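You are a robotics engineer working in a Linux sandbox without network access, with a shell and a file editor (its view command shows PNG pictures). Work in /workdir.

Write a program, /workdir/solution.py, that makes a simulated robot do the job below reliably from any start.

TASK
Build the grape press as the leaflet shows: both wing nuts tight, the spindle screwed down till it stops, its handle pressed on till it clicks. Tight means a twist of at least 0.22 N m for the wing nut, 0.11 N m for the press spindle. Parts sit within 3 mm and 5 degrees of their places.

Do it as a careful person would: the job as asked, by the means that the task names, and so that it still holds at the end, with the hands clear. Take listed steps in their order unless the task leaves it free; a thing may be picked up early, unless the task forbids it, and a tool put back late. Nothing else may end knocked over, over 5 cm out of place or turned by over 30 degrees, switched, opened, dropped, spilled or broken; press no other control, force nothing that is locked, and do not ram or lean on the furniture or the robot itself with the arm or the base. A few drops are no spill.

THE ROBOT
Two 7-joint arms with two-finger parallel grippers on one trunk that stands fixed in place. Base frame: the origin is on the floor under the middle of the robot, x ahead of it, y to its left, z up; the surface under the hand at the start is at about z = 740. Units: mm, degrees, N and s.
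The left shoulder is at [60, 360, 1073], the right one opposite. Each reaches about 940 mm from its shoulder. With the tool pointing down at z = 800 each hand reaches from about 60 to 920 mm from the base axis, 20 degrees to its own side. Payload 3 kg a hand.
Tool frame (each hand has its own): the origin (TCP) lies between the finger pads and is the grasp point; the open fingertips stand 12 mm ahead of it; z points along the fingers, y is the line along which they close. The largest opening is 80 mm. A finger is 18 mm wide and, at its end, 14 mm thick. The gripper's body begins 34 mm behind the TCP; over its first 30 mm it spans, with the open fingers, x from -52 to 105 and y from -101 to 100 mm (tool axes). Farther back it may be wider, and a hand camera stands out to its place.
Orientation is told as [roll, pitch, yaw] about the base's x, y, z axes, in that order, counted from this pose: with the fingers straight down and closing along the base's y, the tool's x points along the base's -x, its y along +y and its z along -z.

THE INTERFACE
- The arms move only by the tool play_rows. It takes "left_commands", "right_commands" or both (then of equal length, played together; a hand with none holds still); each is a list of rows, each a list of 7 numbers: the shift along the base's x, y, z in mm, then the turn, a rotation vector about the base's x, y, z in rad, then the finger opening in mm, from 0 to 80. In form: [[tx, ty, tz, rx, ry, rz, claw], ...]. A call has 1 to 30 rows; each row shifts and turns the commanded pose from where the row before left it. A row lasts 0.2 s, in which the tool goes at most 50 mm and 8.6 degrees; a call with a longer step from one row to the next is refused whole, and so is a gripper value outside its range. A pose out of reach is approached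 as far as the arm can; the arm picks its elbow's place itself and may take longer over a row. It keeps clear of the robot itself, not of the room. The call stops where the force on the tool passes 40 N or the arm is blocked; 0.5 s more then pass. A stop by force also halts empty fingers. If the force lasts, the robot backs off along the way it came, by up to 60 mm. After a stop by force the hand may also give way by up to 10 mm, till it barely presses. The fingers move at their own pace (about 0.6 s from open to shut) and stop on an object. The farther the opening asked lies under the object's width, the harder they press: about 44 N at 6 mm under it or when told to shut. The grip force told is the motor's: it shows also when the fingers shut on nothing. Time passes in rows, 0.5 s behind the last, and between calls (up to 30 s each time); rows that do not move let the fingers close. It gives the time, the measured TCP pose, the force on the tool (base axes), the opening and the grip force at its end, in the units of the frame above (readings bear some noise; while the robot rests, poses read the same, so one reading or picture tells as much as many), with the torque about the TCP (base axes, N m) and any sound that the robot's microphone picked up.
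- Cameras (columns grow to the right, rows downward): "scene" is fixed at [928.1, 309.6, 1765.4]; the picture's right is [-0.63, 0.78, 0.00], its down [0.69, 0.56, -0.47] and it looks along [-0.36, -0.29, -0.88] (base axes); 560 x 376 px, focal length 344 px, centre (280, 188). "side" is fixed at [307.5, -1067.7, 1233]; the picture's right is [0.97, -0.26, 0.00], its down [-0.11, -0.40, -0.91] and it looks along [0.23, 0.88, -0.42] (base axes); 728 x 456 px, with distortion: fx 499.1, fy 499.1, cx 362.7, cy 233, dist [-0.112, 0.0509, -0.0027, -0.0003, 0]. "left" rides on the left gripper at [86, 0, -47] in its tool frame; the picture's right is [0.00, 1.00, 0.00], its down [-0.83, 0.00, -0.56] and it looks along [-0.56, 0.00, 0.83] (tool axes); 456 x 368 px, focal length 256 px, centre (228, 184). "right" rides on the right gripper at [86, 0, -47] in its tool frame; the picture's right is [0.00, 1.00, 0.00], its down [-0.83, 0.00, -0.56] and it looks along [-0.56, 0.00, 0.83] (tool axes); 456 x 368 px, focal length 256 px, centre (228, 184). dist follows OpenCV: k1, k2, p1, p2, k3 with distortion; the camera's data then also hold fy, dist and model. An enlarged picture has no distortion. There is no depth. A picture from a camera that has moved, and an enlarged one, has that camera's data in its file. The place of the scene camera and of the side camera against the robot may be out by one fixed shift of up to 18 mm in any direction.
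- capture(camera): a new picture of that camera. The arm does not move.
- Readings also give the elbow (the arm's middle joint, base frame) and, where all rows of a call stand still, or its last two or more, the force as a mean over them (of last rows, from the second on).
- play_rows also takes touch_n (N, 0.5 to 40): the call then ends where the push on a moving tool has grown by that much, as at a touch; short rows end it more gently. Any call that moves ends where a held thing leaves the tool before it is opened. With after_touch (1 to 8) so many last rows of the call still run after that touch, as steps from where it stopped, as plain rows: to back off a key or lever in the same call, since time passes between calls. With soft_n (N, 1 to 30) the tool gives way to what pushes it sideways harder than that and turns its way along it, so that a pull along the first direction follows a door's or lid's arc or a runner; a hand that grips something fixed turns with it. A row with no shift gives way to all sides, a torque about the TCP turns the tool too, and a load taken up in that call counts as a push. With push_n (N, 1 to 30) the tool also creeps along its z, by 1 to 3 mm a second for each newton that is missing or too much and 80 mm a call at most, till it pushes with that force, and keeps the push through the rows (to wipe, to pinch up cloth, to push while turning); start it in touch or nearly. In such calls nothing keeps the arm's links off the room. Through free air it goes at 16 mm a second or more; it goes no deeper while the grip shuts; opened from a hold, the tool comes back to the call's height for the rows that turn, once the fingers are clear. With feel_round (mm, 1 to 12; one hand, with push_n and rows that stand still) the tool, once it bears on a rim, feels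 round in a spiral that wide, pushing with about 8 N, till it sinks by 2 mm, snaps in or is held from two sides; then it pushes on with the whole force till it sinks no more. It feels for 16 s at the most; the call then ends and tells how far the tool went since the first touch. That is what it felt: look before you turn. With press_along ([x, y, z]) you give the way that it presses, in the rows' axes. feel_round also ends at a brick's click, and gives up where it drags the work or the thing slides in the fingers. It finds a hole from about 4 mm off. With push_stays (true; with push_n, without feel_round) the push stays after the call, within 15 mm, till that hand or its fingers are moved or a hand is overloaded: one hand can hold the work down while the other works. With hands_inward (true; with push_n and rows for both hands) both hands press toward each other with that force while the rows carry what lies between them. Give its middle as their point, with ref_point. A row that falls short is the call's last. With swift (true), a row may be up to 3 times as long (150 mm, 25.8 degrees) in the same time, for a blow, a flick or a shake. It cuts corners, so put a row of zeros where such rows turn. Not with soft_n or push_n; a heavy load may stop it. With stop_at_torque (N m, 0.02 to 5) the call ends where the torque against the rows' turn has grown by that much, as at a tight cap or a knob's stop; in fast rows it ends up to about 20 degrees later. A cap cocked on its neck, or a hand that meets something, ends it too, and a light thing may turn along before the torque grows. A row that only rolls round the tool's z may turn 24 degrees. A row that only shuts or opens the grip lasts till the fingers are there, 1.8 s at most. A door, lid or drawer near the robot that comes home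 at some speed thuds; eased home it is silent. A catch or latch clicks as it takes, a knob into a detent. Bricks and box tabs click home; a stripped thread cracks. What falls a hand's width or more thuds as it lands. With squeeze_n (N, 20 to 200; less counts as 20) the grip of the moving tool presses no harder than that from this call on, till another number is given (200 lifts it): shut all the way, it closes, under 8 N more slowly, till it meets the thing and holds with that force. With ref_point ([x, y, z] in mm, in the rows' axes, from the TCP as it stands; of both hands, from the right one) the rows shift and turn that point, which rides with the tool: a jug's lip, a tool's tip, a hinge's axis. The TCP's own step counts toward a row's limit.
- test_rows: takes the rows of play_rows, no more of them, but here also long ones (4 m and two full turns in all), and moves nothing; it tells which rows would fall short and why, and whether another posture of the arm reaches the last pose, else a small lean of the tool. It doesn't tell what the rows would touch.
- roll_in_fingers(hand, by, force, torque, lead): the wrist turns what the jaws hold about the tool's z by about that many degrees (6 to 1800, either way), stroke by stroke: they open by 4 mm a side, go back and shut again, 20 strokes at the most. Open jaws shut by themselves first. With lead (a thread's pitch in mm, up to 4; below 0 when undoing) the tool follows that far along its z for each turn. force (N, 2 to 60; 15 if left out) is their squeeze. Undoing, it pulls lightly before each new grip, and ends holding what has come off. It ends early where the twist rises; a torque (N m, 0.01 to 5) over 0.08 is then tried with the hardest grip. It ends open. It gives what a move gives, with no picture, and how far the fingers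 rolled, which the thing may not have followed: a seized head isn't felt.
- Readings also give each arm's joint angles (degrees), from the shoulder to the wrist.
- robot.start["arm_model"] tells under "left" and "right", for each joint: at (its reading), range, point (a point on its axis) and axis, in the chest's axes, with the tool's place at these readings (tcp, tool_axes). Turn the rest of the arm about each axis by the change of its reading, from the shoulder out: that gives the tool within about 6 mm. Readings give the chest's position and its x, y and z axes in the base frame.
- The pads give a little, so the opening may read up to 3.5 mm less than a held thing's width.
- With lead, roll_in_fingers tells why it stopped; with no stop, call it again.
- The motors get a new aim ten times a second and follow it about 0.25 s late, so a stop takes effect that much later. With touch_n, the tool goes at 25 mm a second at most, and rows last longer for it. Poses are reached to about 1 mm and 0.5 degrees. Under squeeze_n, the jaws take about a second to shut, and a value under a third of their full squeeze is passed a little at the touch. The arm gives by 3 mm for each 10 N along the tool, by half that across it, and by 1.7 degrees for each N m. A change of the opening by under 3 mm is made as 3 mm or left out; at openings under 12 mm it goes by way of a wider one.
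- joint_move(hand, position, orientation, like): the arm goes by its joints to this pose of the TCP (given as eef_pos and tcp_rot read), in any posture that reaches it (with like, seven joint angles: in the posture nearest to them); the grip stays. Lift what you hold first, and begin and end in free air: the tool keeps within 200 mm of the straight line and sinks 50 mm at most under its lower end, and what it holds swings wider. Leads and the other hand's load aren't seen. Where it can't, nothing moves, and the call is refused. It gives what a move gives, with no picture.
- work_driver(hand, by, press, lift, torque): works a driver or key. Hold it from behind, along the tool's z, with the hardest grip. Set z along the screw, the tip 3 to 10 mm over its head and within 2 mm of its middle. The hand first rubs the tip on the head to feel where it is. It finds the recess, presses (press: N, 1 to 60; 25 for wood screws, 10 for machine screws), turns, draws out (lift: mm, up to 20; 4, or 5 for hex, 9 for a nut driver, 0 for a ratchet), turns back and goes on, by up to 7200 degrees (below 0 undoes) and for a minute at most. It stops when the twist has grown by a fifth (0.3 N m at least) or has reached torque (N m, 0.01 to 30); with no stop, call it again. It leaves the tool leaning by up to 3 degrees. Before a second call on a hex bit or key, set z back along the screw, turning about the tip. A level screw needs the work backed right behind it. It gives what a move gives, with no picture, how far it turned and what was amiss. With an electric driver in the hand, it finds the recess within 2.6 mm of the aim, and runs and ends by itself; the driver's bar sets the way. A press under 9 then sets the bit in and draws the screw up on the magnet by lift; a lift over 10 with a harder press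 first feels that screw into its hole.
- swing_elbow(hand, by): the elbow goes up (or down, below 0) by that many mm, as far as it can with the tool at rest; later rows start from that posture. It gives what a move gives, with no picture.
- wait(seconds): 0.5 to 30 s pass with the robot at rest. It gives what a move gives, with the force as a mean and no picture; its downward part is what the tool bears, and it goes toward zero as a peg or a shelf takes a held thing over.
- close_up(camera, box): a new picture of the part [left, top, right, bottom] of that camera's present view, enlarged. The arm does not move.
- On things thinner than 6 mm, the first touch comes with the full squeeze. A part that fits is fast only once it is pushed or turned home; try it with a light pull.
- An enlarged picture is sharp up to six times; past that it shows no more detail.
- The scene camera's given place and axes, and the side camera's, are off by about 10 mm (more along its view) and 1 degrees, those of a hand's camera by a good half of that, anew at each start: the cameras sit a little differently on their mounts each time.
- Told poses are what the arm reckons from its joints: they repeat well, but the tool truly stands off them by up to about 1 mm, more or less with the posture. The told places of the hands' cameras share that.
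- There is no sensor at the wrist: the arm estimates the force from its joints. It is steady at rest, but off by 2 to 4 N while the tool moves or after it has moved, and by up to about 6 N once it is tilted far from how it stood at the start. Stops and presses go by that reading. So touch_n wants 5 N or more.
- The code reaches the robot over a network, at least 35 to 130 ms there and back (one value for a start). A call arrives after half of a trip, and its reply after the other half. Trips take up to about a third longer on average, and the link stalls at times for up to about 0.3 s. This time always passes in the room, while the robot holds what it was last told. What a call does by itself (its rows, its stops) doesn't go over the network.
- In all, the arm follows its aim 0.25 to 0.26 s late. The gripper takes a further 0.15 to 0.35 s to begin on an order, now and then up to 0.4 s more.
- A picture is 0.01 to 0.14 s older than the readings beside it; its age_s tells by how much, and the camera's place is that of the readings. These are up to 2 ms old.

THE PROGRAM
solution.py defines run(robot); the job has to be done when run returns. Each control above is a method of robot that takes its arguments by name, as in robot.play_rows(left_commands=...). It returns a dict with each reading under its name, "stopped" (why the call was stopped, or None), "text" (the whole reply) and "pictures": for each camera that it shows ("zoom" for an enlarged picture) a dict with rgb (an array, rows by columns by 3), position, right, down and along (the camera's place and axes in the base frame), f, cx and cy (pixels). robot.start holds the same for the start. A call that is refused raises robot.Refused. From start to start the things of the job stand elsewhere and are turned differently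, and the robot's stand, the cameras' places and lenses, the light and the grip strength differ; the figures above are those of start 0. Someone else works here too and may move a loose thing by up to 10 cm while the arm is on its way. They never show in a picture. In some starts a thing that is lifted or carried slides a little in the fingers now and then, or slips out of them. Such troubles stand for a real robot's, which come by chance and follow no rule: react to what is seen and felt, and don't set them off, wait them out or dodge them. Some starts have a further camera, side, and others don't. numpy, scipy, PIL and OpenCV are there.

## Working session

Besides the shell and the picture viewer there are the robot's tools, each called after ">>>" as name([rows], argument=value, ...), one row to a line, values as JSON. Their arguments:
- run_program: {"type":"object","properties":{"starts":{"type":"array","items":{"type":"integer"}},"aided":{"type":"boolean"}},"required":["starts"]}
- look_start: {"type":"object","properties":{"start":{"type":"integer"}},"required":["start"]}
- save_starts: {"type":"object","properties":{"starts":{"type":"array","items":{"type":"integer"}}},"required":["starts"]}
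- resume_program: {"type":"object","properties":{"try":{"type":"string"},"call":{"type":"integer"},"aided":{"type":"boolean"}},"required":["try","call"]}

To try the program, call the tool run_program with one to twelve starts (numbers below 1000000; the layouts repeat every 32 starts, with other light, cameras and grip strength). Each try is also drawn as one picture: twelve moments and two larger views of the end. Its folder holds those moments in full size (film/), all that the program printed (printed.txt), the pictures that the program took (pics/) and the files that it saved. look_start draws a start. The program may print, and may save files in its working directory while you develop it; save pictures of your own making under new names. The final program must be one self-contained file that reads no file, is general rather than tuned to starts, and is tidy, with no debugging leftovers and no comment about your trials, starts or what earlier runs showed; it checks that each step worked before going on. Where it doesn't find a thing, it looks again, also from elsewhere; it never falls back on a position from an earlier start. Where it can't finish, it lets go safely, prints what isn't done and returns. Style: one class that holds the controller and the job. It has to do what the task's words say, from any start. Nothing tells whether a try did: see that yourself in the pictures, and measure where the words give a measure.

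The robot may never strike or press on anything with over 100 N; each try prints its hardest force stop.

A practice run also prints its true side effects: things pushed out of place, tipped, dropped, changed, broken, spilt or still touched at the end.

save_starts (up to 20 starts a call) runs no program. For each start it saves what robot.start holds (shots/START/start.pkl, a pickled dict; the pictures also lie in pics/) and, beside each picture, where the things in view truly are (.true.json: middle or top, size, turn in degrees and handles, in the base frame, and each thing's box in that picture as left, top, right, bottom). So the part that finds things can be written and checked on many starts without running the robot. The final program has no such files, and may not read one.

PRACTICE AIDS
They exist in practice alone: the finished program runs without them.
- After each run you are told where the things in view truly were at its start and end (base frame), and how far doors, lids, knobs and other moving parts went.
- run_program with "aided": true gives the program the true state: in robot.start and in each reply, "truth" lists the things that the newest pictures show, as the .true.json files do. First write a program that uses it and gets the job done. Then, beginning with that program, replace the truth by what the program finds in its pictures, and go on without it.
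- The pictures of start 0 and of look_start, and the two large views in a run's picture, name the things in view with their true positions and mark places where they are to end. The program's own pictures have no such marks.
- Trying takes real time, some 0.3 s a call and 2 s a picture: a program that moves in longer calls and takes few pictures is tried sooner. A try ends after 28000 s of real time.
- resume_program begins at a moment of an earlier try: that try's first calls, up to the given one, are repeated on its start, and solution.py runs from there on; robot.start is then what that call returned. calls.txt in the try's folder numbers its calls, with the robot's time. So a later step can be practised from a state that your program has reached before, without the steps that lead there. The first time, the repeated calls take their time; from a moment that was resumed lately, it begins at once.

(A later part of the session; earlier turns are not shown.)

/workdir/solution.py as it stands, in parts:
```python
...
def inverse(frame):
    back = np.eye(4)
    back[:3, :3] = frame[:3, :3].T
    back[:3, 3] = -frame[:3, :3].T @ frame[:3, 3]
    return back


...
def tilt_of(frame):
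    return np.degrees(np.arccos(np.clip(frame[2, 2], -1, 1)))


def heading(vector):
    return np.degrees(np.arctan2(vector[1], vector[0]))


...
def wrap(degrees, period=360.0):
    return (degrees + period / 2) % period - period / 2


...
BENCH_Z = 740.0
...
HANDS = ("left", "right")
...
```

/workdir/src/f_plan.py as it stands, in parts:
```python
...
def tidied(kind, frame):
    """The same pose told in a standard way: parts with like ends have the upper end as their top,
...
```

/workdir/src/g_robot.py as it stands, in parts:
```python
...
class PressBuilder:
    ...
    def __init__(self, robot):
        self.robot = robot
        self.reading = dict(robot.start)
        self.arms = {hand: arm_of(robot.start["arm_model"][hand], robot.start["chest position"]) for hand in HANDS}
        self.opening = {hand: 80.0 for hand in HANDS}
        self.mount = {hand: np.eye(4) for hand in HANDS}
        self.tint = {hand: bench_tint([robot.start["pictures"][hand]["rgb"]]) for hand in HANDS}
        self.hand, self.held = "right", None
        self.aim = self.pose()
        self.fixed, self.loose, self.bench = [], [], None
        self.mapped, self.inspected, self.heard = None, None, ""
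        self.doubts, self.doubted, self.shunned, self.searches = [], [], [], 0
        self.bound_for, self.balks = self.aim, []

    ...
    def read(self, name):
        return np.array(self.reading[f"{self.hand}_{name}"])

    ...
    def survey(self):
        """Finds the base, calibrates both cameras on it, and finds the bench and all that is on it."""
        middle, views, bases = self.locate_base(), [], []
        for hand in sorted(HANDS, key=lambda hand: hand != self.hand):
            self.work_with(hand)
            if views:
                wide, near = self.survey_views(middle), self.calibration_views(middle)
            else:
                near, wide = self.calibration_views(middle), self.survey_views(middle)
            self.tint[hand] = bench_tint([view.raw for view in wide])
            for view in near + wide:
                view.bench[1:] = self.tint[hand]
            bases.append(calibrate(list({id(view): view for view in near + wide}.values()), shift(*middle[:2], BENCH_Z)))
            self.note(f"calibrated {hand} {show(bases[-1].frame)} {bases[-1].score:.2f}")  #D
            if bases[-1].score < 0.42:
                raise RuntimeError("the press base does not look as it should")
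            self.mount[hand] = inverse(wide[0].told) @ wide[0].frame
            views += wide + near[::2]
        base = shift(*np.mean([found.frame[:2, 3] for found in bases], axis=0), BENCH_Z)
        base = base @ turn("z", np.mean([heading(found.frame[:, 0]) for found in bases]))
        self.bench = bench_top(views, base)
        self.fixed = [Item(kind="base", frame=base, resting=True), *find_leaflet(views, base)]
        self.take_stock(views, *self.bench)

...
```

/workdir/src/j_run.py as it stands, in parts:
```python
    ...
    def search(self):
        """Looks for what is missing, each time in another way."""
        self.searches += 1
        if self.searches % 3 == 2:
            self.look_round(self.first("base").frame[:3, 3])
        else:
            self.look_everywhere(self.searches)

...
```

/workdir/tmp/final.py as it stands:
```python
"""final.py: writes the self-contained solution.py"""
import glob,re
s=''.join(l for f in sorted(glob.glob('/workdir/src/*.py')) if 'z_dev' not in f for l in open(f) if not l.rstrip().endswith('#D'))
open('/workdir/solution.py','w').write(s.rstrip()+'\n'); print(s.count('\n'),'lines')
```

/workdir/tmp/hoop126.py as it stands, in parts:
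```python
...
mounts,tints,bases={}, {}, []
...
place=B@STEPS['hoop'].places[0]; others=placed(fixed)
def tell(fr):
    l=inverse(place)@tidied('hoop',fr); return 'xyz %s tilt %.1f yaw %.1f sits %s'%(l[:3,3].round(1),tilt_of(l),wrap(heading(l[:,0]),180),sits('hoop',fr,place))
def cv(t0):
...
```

```bash
cd /workdir && sed -n 446,536p solution.py; grep -h "calibrated" runs/03[3-7]_*/log.txt | head -5; python - <<'E'
import glob,re,numpy as np
z=[]
for f in sorted(glob.glob('runs/03[0-7]_*/log.txt')):
    for l in open(f):
        if 'calibrated' in l:
            z.append((float(l.split('(')[1].split()[2])-740,f.split('/')[1]))
a=np.array([x for x,_ in z]); print(len(a),a.mean().round(2),a.std().round(2),np.percentile(a,[0,2,10,50,90,98,100]).round(1)); z.sort(); print(z[:6],z[-6:])
E
grep -n "sits(\|\[2, 3\] - thing.place\|place\[2, 3\]" solution.py; grep -n "def sits" -A6 src/*.py; grep -n "as trouble" -A4 src/*.py
```

```text
def fit(views, body, frame, freedom, reach, others=(), pivot=None, mount_freedom=None, most=500):
    """Lays a shape's edges on the pictures' edges.  The rows of freedom are the motions that are
    allowed, each of its likely size.  Gives the frame, the agreement and the edge length seen."""
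    pivot = carry(frame, body.middle) if pivot is None else pivot
    basis = np.c_[freedom, np.zeros((len(freedom), 6))]
    if mount_freedom is not None:
        basis = np.r_[basis, np.c_[np.zeros((6, 6)), np.diag(mount_freedom)]]
    cameras = [view.frame for view in views]
    state, now, dice = np.zeros(len(basis)), frame, np.random.default_rng(0)
    stages = [reach * 0.5 ** k for k in range(6) if reach * 0.5 ** k > 1.6] + [1.4, 1.2]
    for stage, span in enumerate(stages):
        evidence = edge_evidence(views, body, now, span, others, pivot + state @ basis[:, :3], most)
        if evidence is None:
            return Item(frame=frame, score=0.0, length=0.0)
        rates = evidence.rates @ basis.T
        weight = evidence.length / 10 / (0.3 ** 2 + (0.5 * evidence.scale) ** 2)
        step = np.zeros(len(basis))
        if stage == 0 and span > 2.5:
            few = slice(None, None, len(rates) // 300 + 1)
            sample = Item(**{key: value[few] for key, value in vars(evidence).items()})
            for spread, width in ((1.0, 0.25 * span), (0.35, 0.15 * span)):
                trials = step + np.r_[np.zeros((1, len(basis))), spread * dice.normal(size=(400, len(basis)))]
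                step = trials[np.argmax(agreement(sample, trials @ rates[few].T, width) - 0.004 * (trials ** 2).sum(axis=1))]
        for width in np.array([0.3, 0.25, 0.2, 0.2]) * span:
            misses = evidence.offsets - (rates @ step)[:, None]
            match = evidence.strengths * np.exp(-(misses / np.hypot(width, 0.6 * evidence.scale)[:, None]) ** 2 / 2)
            match *= (weight / (match.sum(axis=1) + 0.25))[:, None]
            normal = rates.T @ (rates * match.sum(axis=1)[:, None]) + np.eye(len(basis))
            step = np.linalg.solve(normal, rates.T @ (match * evidence.offsets).sum(axis=1) - state)
        state = state + step
        change = state @ basis
        now = nudged(frame, change[:6], pivot)
        for view, camera in zip(views, cameras):
            view.frame = nudged(camera, np.r_[camera[:3, :3] @ change[6:9], camera[:3, :3] @ change[9:]], camera[:3, 3])
    return Item(frame=now, score=agreement(evidence, rates @ step, 0.5), length=evidence.length.sum())


def track(views, body, frame, freedom, others, pivot=None):
    """A fit of a thing that is most likely where it was thought to be, but may have shifted."""
    near = fit(views, body, frame, 0.25 * freedom, 2.2, others, pivot)
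    far = fit(views, body, frame, freedom, 8, others, pivot)
    return far if far.score > near.score + 0.08 else near


def fit_held(views, body, frame, tool, swivel, others):
    """A fit of a thing between the pads, where it may have slid down or swung."""
    down = unit(np.cross(tool[:3, 1], np.cross(tool[:3, 1], (0, 0, 1))))
    tries = [(0, 1, 1.5, 3), (0, 3, 10, 14), *[(slide, 1.5, 2, 4) for slide in (3.5, 7, 10.5, 14)]]
    fits = [fit(views, body, shift(slide * down) @ frame, freedom((play, 0.4), play, swivel, (0.4, swing), tool), reach, others, tool[:3, 3])
            for slide, play, swing, reach in tries]
    aside = [np.linalg.norm(np.cross(carry(found.frame @ inverse(frame), tool[:3, 3]) - tool[:3, 3], down)) for found in fits]
    return fits[np.argmax([found.score + 0.03 * ((found is fits[0]) - min(way, 5)) for found, way in zip(fits, aside)])]


def freedom(slide, lift, swivel, lean, axes=np.eye(4)):
    """Likely motions along x and y, along z, about z and about x and y of the axes (mm, degrees)."""
    sizes = np.r_[np.broadcast_to(slide, 2), lift, np.radians(np.broadcast_to(lean, 2)), np.radians(swivel)]
    return (np.kron(np.eye(2), axes[:3, :3].T) * sizes[:, None])[sizes > 0]


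def mosaic(view, tiles):
    """One view of twice the size from a view and its four enlarged quarters."""
    width, height = view.size
    rgb = cv2.resize(view.rgb, None, fx=2, fy=2)
    for tile, (left, top) in zip(tiles, ((0, 0), (0, height), (width, 0), (width, height))):
        part = rgb[top:top + height, left:left + width]
        part[:] = tile.rgb * (part.mean(axis=(0, 1)) / tile.rgb.mean(axis=(0, 1)))
    return Item(**{**vars(view), "rgb": rgb, "f": 2 * view.f, "centre": 2 * view.centre + 0.5, "size": 2 * view.size})


def calibrate(views, base):
    """Fits the base's frame together with the mount of the camera that took the views, and corrects these."""
    for reach, slack in ((36, 1.0), (18, 0.6), (6, 0.3), (2, 0.15)):
        found = fit(views, SHAPES["base"], base, freedom(16 * slack, 0.7 * (reach < 3), 5 * slack, 0), reach,
                    mount_freedom=slack * np.array([5, 5, 10, 0.012, 0.012, 0.012]))
        base = found.frame
    return found


# Finding things.  For each kind of surface the views vote on a grid of cells; shapes are then
# searched for in the grid and proven by their edges.


# The least score that proves a thing of each kind.
PROOF = {"rack": 0.28, "stand": 0.33, "stave": 0.42, "ram": 0.38, "hoop": 0.38, "sleeve": 0.28,
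         "beam": 0.33, "nut": 0.42, "spindle": 0.28, "handle": 0.38}


def paint_map(view, paint, things, bench):
102 99 calibrated left (538.0 100.0 740.5 y-0.0 t0.0) 0.67
190 181 calibrated right (537.4 100.8 740.4 y0.0 t0.0) 0.69
118 126 calibrated right (437.2 0.1 741.4 y-0.0 t0.0) 0.71
206 202 calibrated left (436.6 -1.6 740.5 y-0.1 t0.0) 0.68
106 97 calibrated left (536.9 -99.7 741.9 y0.0 t0.0) 0.64
94 0.24 0.65 [-1.5 -1.2 -0.5  0.3  0.9  1.6  1.9]
[(-1.5, '037_start94'), (-1.2999999999999545, '036_start86'), (-1.2000000000000455, '030_start63'), (-1.1000000000000227, '036_start106'), (-1.0, '030_start61'), (-0.8999999999999773, '035_start105')] [(1.3999999999999773, '035_start102'), (1.5, '036_start131'), (1.6000000000000227, '035_start116'), (1.6000000000000227, '036_start108'), (1.8999999999999773, '035_start104'), (1.8999999999999773, '035_start119')]
1181:def sits(kind, frame, place, rise=0.0):
1911:        return seen.score > 0.8 * PROOF[thing.kind] and sits(thing.kind, seen.frame, thing.frame)
1986:        lowest, tight, turned = thing.place[2, 3] + thread.spot, False, 0
2007:        if not tight or thing.frame[2, 3] - thing.place[2, 3] > 2.5:
2046:                if thing is not self.held and sits(thing.kind, thing.frame, place, rise):
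src/f_plan.py:240:def sits(kind, frame, place, rise=0.0):
src/f_plan.py-241-    """Whether a part sits on its place, or over it by up to a rise."""
src/f_plan.py-242-    local = inverse(place) @ tidied(kind, frame)
src/f_plan.py-243-    yaw = wrap(heading(local[:, 0]), 180) * (kind in ("stave", "hoop", "beam"))
src/f_plan.py-244-    return np.hypot(*local[:2, 3]) < 2.8 and -2.8 < local[2, 3] < rise + 2.8 and max(tilt_of(local), abs(yaw)) < 5
src/j_run.py:114:            except (RuntimeError, self.robot.Refused) as trouble:
src/j_run.py-115-                self.note(f"TROUBLE {str(trouble)[:150]} @{traceback.extract_tb(trouble.__traceback__)[2].name}>{traceback.extract_tb(trouble.__traceback__)[-2].name}")  #D
src/j_run.py-116-                troubles, upset = troubles + 1, not upset
src/j_run.py-117-        with suppress(RuntimeError, self.robot.Refused):
src/j_run.py-118-            if self.held:
```

```bash
cd /workdir && grep -n "note(" src/i_handle.py src/j_run.py src/g_robot.py src/h_job.py | cut -c1-230; tail -n 45 runs/036_start108/log.txt | cut -c1-170
```

```text
src/i_handle.py:19:        self.note(f"hold {held.kind} {seen.score:.2f} len {seen.length:.0f} {delta(held.frame, seen.frame, tool)} gap {self.read('finger_gap')}")  #D
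src/i_handle.py:82:        self.note(f"seat {guide.kind} {seen.score:.2f} len {seen.length:.0f} {delta(guide.frame, seen.frame)}")  #D
src/i_handle.py:99:            self.note(f"put {thing.kind} {delta(tool, self.pose())} F {self.read('force')}")  #D
src/i_handle.py:105:                self.note(f"FELT {thing.kind} left {thing.frame[2, 3] - goal[2, 3]:.1f} {delta(tool, self.pose())} F {self.read('force')}")  #D
src/i_handle.py:144:        self.note(f"seated {thing.kind} {seen.score:.2f} len {seen.length:.0f} {delta(thing.frame, seen.frame)}")  #D
src/i_handle.py:186:        self.note(f"tighten {' '.join(told)} gap {self.read('finger_gap')}")  #D
src/i_handle.py:211:        self.note(f"height {thing.kind} {seen.score:.2f} {delta(thing.frame, seen.frame)} over {seen.frame[2, 3] - thing.place[2, 3]:.1f} first {fits[0].score:.2f}")  #D
src/i_handle.py:241:        self.note(f"turned {turned:.0f} tight {tight}")  #D
src/i_handle.py:246:        self.note(f"sprang {delta(before[0], self.pose())} Tz {before[1]} -> {self.read('ft_torque')[2]}")  #D
src/i_handle.py:265:            self.note(f"press {delta(tool, self.pose())} F {self.read('force')} {self.heard}")  #D
src/j_run.py:24:                    self.note(f"MOUNTED {thing.kind}")  #D
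src/j_run.py:43:        self.note(f"plan {thing.kind} {show(thing.frame)} {move.hand} lean {lean_of(thing.frame @ move.grip.frame):.0f} slide {move.slide.round()}" + (f" w{move.grip.width} /{lean_of(move.goal @ move.grip.frame):.0
src/j_run.py:115:                self.note(f"TROUBLE {str(trouble)[:150]} @{traceback.extract_tb(trouble.__traceback__)[2].name}>{traceback.extract_tb(trouble.__traceback__)[-2].name}")  #D
src/g_robot.py:296:            self.note(f"calibrated {hand} {show(bases[-1].frame)} {bases[-1].score:.2f}")  #D
src/g_robot.py:314:                    self.note(f"gone {thing.kind} {show(thing.frame)} {seen.score:.2f}")  #D
src/g_robot.py:321:            self.note(f"found {thing.kind} {show(thing.frame)} {thing.score:.2f} {'' if thing.resting else 'free'}")  #D
src/g_robot.py:368:        self.note(f"inspect {thing.kind} {seen.score:.2f} {show(thing.frame)} -> {show(seen.frame)} {len(views)} {'' if seen.resting else 'free'}")  #D
src/g_robot.py:381:        self.note(f"confirm {thing.kind} {near.score:.2f} {delta(thing.frame, near.frame)} far {far.score:.2f} {delta(thing.frame, far.frame)}")  #D
769 1084 turned 2171 tight True
770 1085 sprang d[-0.4 0.3 -0.5|-0.0 0.1 -1.8] Tz 0.79 -> 0.0
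773 1086 height nut 0.65 d[-0.3 -0.5 1.3|0.0 0.0 -145.0] over 1.3 first 0.24
773 1086 plan nut (524.1 -342.5 740.0 y94.3 t0.0) right lean 8 slide [0. 0. 0.] w38 /8 to (586.5 -51.2 916.5 y90.0 t0.0) cost 8
776 1092 confirm nut 0.69 d[1.0 -1.0 0.0|0.0 0.0 0.0] far 0.68 d[1.0 -1.0 0.0|0.0 0.0 0.0]
783 1102 hold nut 0.68 len 159 d[-0.1 0.3 -0.7|-0.0 0.1 -0.3] gap 37.2
788 1108 hold nut 0.65 len 159 d[0.3 0.0 -0.0|-0.0 0.1 0.1] gap 37.2
790 1108 seat base 0.66 len 818 d[-0.6 -0.7 1.3|0.0 0.0 0.1]
792 1111 put nut d[0.7 0.2 -0.5|0.3 -0.0 -0.7] F [0.6 3.1 3.7]
798 1117 seated nut 0.69 len 167 d[0.0 -0.6 0.5|-0.1 0.1 0.1]
798 1117 MOUNTED nut
805 1130 height nut 0.72 d[0.2 -0.8 1.1|0.0 0.0 0.3] over 9.1 first 0.72
859 1242 tighten 0.47/0.43 0.53/0.47 0.76/0.60 0.76/0.66 gap 15.6
859 1242 turned 2162 tight True
860 1243 sprang d[-0.2 -0.3 -0.5|0.0 0.0 -1.1] Tz 0.66 -> -0.05
863 1245 height nut 0.56 d[0.3 -0.2 1.4|0.0 0.0 -146.3] over 1.4 first 0.29
863 1245 plan spindle (513.8 307.9 746.7 y30.1 t83.4) left lean 38 slide [0. 0. 0.] w27 /45 to (586.5 -149.2 903.0 y-150.0 t0.0) cost 15
886 1282 inspect spindle 0.44 (513.8 307.9 746.7 y30.1 t83.4) -> (515.5 310.1 746.6 y30.1 t83.4) 3 
886 1282 plan spindle (515.5 310.1 746.6 y30.1 t83.4) left lean 38 slide [0. 0. 0.] w27 /45 to (586.5 -149.2 903.0 y-150.0 t0.0) cost 13
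894 1301 confirm spindle 0.44 d[-1.0 -0.6 0.0|0.0 0.0 0.0] far 0.45 d[-1.1 -0.6 0.0|-0.0 -0.0 -0.0]
900 1310 hold spindle 0.51 len 227 d[-0.1 0.0 1.5|0.3 -1.5 -0.1] gap 25.7
905 1316 hold spindle 0.33 len 226 d[-0.0 -0.5 -0.1|0.2 0.2 -0.1] gap 25.7
907 1316 seat beam 0.68 len 326 d[-0.2 -0.9 0.0|0.0 0.0 0.0]
909 1318 put spindle d[0.0 -0.7 0.1|0.3 0.1 -0.1] F [-2.2 -1.6  6.5]
915 1326 seated spindle 0.39 len 220 d[0.0 -0.3 0.1|0.1 0.0 0.0]
915 1326 MOUNTED spindle
921 1336 height spindle 0.62 d[0.3 -0.8 -1.7|0.0 0.0 0.0] over 14.6 first 0.62
937 1372 tighten -0.06/0.19 -0.00/-0.04 -0.00/-0.11 -0.06/0.07 gap 26.9
953 1408 tighten 0.41/0.20 0.65/0.36 gap 26.4
953 1408 turned 1403 tight True
954 1409 sprang d[0.0 0.0 0.1|0.0 0.0 -0.7] Tz 0.36 -> 0.04
957 1411 height spindle 0.53 d[-0.3 -0.7 -0.5|0.0 0.0 0.0] over -0.5 first 0.53
957 1411 plan handle (469.1 -634.0 740.1 y-35.5 t0.4) right lean 0 slide [0. 0. 0.] w24 /0 to (586.5 -149.2 962.2 y-90.0 t0.0) cost 7
966 1429 confirm handle 0.68 d[-0.6 -0.3 0.0|0.0 -0.0 -0.1] far 0.68 d[-0.6 -0.3 0.0|-0.0 -0.0 -0.1]
973 1438 hold handle 0.57 len 281 d[-0.1 0.3 -0.7|0.0 -0.2 -0.3] gap 23.5
978 1444 hold handle 0.63 len 269 d[0.2 0.2 -0.1|0.0 -0.1 0.1] gap 23.5
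979 1444 seat beam 0.71 len 298 d[-0.6 -1.2 0.7|0.0 0.0 0.0]
981 1447 put handle d[0.1 0.5 -0.1|0.1 -0.2 -0.2] F [-1.5 -2.9  5.7]
986 1450 seated handle 0.66 len 347 d[-0.4 -0.5 0.3|0.6 -0.0 -0.2]
986 1450 MOUNTED handle
989 1456 press d[0.7 0.2 2.1|0.0 -0.1 0.1] F [ 0.7 -2.8  3.9] 
990 1457 press d[0.6 0.0 2.0|0.0 -0.2 0.1] F [ 0.7 -2.1  7. ] 
991 1458 press d[0.9 0.4 1.9|0.0 -0.2 0.1] F [-0.8 -3.2 11.4] 
992 1459 press d[0.9 0.4 1.8|0.0 -0.3 0.1] F [-1.2 -2.9 14.6] 
993 1461 press d[0.6 0.2 1.0|0.0 -0.3 0.1] F [-1.4 -3.2 18.1] snap
```

```bash
cd /workdir && python - <<'E'
import glob,re,numpy as np,collections
S=collections.defaultdict(list); Hs=[]
for f in sorted(glob.glob('runs/0[23][0-9]_*/log.txt')):
    if f.split('/')[1]<'026': continue
    cal={}; hand=None; tight=False
    for l in open(f):
        w=l.split()
        if len(w)<4: continue
        if w[2]=='calibrated': cal[w[3]]=float(l.split('(')[1].split()[2])-740
        if w[2]=='plan': hand='left' if ' left ' in l else 'right'
        if w[2]=='turned': tight='True' in l
        if w[2]=='seated' and hand in cal:
            d=[float(x) for x in re.search(r'd\[([^|]*)\|',l).group(1).split()]
            if float(w[4])>.35 and np.hypot(d[0],d[1])<2.8: S[w[3]].append((cal[hand],d[2]))
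        if w[2]=='height' and tight and hand in cal:
            Hs.append((cal[hand],float(l.split('over')[1].split()[0]),w[3],f.split('/')[1])); tight=False
for k,v in S.items():
    v=np.array(v); print(k,len(v),'dz pct',np.percentile(v[:,1],[0,2,50,98,100]).round(1),'corr %.2f'%np.corrcoef(v.T)[0,1])
for k in('nut','spindle'):
    v=np.array([h[:2] for h in Hs if h[2]==k]); print('tight',k,len(v),np.percentile(v[:,1],[0,2,50,90,98,100]).round(1),'corr %.2f'%np.corrcoef(v.T)[0,1])
print(sorted(Hs,key=lambda h:-h[1])[:6])
E
sed -n 1,30p src/j_run.py; sed -n 104,118p src/i_handle.py; sed -n 240,252p src/i_handle.py; sed -n 100,125p src/j_run.py
```

```text
stave 591 dz pct [-0.9 -0.6  0.   0.7  2.2] corr 0.82
ram 71 dz pct [-0.2  0.   0.8  2.5  2.7] corr 0.92
hoop 70 dz pct [-1.6 -1.3 -0.2  0.8  1.4] corr 0.85
sleeve 140 dz pct [-1.1 -0.7 -0.   0.7  1.3] corr 0.81
beam 69 dz pct [-1.1 -0.8  0.3  1.5  2.2] corr 0.90
nut 123 dz pct [-1.4 -1.3 -0.2  0.7  2.9] corr 0.89
spindle 53 dz pct [-3.1 -1.2 -0.5  0.3  0.3] corr 0.35
handle 54 dz pct [-1.2 -1.1 -0.2  0.9  1.3] corr 0.91
tight nut 115 [-1.  -0.7  0.5  1.1  1.7  2.3] corr 0.75
tight spindle 53 [-2.8 -2.4 -1.1 -0.2  0.2  0.4] corr 0.81
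[(1.8999999999999773, 2.3, 'nut', '035_start119'), (1.7999999999999545, 1.9, 'nut', '029_start48'), (0.20000000000004547, 1.7, 'nut', '030_start66'), (1.2000000000000455, 1.6, 'nut', '028_start46'), (1.5, 1.5, 'nut', '036_start131'), (1.6000000000000227, 1.4, 'nut', '036_start108')]

    # The job.

    def due(self):
        """The kind of part that the leaflet asks for next, or None."""
        return next((kind for kind in STEPS if self.open_places(kind)), None)

    def missing(self):
        kinds = [thing.kind for thing in self.things()]
        return [kind for kind in PROOF for _ in range(COUNTS.get(kind, 1) - kinds.count(kind))]

    def note_seated(self):
        """Counts the loose parts that sit on their places as parts of the press."""
        for thing in list(self.loose):
            rise = (STEPS[thing.kind].entry - 5) * (thing.kind in DRIVEN)
            for place in self.open_places(thing.kind):
                if thing is not self.held and sits(thing.kind, thing.frame, place, rise):
                    self.forget(thing)
                    local = inverse(place) @ thing.frame
                    thing.frame = place @ shift(0, 0, np.clip(local[2, 3], 0, rise)) @ turn("z", heading(local[:, 0]) * (thing.kind == "nut"))
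                    thing.place, thing.home = place, not rise
                    self.fixed.append(thing)
                    self.doubted = []
                    self.note(f"MOUNTED {thing.kind}")  #D

    def search(self):
        """Looks for what is missing, each time in another way."""
        self.searches += 1
        if self.searches % 3 == 2:
            self.look_round(self.first("base").frame[:3, 3])
                self.check_hold()
                self.note(f"FELT {thing.kind} left {thing.frame[2, 3] - goal[2, 3]:.1f} {delta(tool, self.pose())} F {self.read('force')}")  #D
                tool = shift(0, 0, goal[2, 3] - thing.frame[2, 3]) @ self.pose()
                if thing.frame[2, 3] - goal[2, 3] > move.seat.entry - 2:
                    break
        return self.pose()[2, 3] - tool[2, 3] < 2.8

    def put(self, move):
        thing, place = self.held, move.seat.place
        self.travel(self.over(shift(0, 0, move.seat.entry + 8) @ move.goal @ thing.grip.frame))
        self.heard = ""
        if not self.insert(move):
            self.shunned += [move.goal[:2, 3]] * (place is None)
            raise RuntimeError(f"the {thing.kind} does not go down to its seat")
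        if move.seat.stroke:
            turned += max(10, wrap(heading(start[:, 0]) - heading(self.aim[:, 0]) - 160) + 160)
        self.note(f"turned {turned:.0f} tight {tight}")  #D
        tight = tight or self.tighten(thread)
        thing.frame = thing.place @ turn("z", heading((inverse(thing.place) @ self.pose())[:, 0]) * (thing.kind == "nut"))
        before = self.pose(), self.read("ft_torque")[2]  #D
        self.let_go(thread.opening)
        self.note(f"sprang {delta(before[0], self.pose())} Tz {before[1]} -> {self.read('ft_torque')[2]}")  #D
        self.lift_off()
        self.sight_screwed(thing)
        if not tight or thing.frame[2, 3] - thing.place[2, 3] > 2.5:
            raise RuntimeError(f"the {thing.kind} is not tight")
        thing.home = True

        if self.bench is None:
            return list(STEPS)
        homes = [thing.kind for thing in self.fixed if thing.kind in STEPS and thing.home]
        return [kind for kind in STEPS if homes.count(kind) < COUNTS.get(kind, 1)]

    def run(self):
        troubles, upset = 0, False
        for _ in range(160):
            try:
                if upset:
                    self.recover()
                elif troubles > 24 or not self.step():
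                    break
                upset = False
            except (RuntimeError, self.robot.Refused) as trouble:
                self.note(f"TROUBLE {str(trouble)[:150]} @{traceback.extract_tb(trouble.__traceback__)[2].name}>{traceback.extract_tb(trouble.__traceback__)[-2].name}")  #D
                troubles, upset = troubles + 1, not upset
        with suppress(RuntimeError, self.robot.Refused):
            if self.held:
                self.set_down()
            self.park()
        print("Not done: " + ", ".join(self.undone()) if self.undone() else "The press is built.")


def run(robot):
    PressBuilder(robot).run()
```

```bash
cd /workdir && python - <<'E'
def sub(f,a,b):
    s=open(f).read(); assert s.count(a)==1,(f,a,s.count(a)); open(f,'w').write(s.replace(a,b))
sub('src/f_plan.py','''def sits(kind, frame, place, rise=0.0):
    """Whether a part sits on its place, or over it by up to a rise."""
    local = inverse(place) @ tidied(kind, frame)
    yaw = wrap(heading(local[:, 0]), 180) * (kind in ("stave", "hoop", "beam"))
    return np.hypot(*local[:2, 3]) < 2.8 and -2.8 < local[2, 3] < rise + 2.8 and max(tilt_of(local), abs(yaw)) < 5''',
'''def sits(kind, frame, place, height_error, rise=0.0):
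    """Whether a part sits on its place, or over it by up to a rise.  The frame may be too high by the camera's error."""
    local = inverse(place) @ tidied(kind, frame)
    yaw = wrap(heading(local[:, 0]), 180) * (kind in ("stave", "hoop", "beam"))
    low_enough = any(-2.8 < local[2, 3] - error < rise + 2.8 for error in (0, height_error))
    return low_enough and np.hypot(*local[:2, 3]) < 2.8 and max(tilt_of(local), abs(yaw)) < 5'''.replace('low_enough','at_height').replace('may be too high by the camera\'s error',"may bear the camera's error in height"))
sub('src/g_robot.py','''        self.mount = {hand: np.eye(4) for hand in HANDS}
''','''        self.mount = {hand: np.eye(4) for hand in HANDS}
        self.height_error = {hand: 0.0 for hand in HANDS}
''')
sub('src/g_robot.py','''            self.mount[hand] = inverse(wide[0].told) @ wide[0].frame
''','''            self.mount[hand] = inverse(wide[0].told) @ wide[0].frame
            self.height_error[hand] = bases[-1].frame[2, 3] - BENCH_Z
''')
sub('src/i_handle.py','sits(thing.kind, seen.frame, thing.frame)','sits(thing.kind, seen.frame, thing.frame, self.height_error[self.hand])')
sub('src/i_handle.py','thing.place[2, 3] > 2.5:','thing.place[2, 3] > 2.5 + max(self.height_error[hand], 0):')
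sub('src/j_run.py','sits(thing.kind, thing.frame, place, rise)','sits(thing.kind, thing.frame, place, self.height_error[self.hand], rise)')
sub('src/j_run.py','''self.robot.Refused) as trouble:
''','''self.robot.Refused):
                trouble = __import__("sys").exc_info()[1]  #D
''')
E
python -c "import dev" && python tmp/final.py && diff tmp/solution_038.py solution.py; cp solution.py tmp/solution_039.py; cp -r src tmp/src_bak_039
sed -i "s/sits('hoop',fr,place))/sits('hoop',fr,place,bases[1].frame[2,3]-BENCH_Z))/" tmp/hoop126.py && python tmp/hoop126.py | head -9
```

```text
2153 lines
1181,1182c1181,1182
< def sits(kind, frame, place, rise=0.0):
<     """Whether a part sits on its place, or over it by up to a rise."""
---
> def sits(kind, frame, place, height_error, rise=0.0):
>     """Whether a part sits on its place, or over it by up to a rise.  The frame may bear the camera's error in height."""
1185c1185,1186
<     return np.hypot(*local[:2, 3]) < 2.8 and -2.8 < local[2, 3] < rise + 2.8 and max(tilt_of(local), abs(yaw)) < 5
---
>     at_height = any(-2.8 < local[2, 3] - error < rise + 2.8 for error in (0, height_error))
>     return at_height and np.hypot(*local[:2, 3]) < 2.8 and max(tilt_of(local), abs(yaw)) < 5
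1203a1205
>         self.height_error = {hand: 0.0 for hand in HANDS}
1482a1485
>             self.height_error[hand] = bases[-1].frame[2, 3] - BENCH_Z
1911c1914
<         return seen.score > 0.8 * PROOF[thing.kind] and sits(thing.kind, seen.frame, thing.frame)
---
>         return seen.score > 0.8 * PROOF[thing.kind] and sits(thing.kind, seen.frame, thing.frame, self.height_error[self.hand])
2007c2010
<         if not tight or thing.frame[2, 3] - thing.place[2, 3] > 2.5:
---
>         if not tight or thing.frame[2, 3] - thing.place[2, 3] > 2.5 + max(self.height_error[hand], 0):
2046c2049
<                 if thing is not self.held and sits(thing.kind, thing.frame, place, rise):
---
>                 if thing is not self.held and sits(thing.kind, thing.frame, place, self.height_error[self.hand], rise):
2140c2143
<             except (RuntimeError, self.robot.Refused) as trouble:
---
>             except (RuntimeError, self.robot.Refused):
mid [642. -12. 814.]
left 10 10 0.67 [ 6.375e+02 -2.000e-01  7.403e+02] 0.0
right 10 10 0.66 [638.6   0.  737.6] -0.1
668 right one look 0.68 xyz [ 1.1  0.5 -3.3] tilt 0.5 yaw 0.3 sits True
    three looks r3 0.62 xyz [ 0.9  0.3 -3.2] tilt 0.1 yaw 0.3 sits True
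    three looks r9 0.62 xyz [ 0.9  0.3 -3.2] tilt 0.1 yaw 0.3 sits True
712 right one look 0.60 xyz [ 3.4  2.5 -4.5] tilt 3.3 yaw 3.1 sits False
    three looks r3 0.61 xyz [ 0.   0.6 -3.2] tilt 0.2 yaw -0.2 sits True
    three looks r9 0.60 xyz [ 0.   0.6 -3.2] tilt 0.2 yaw -0.2 sits True
```

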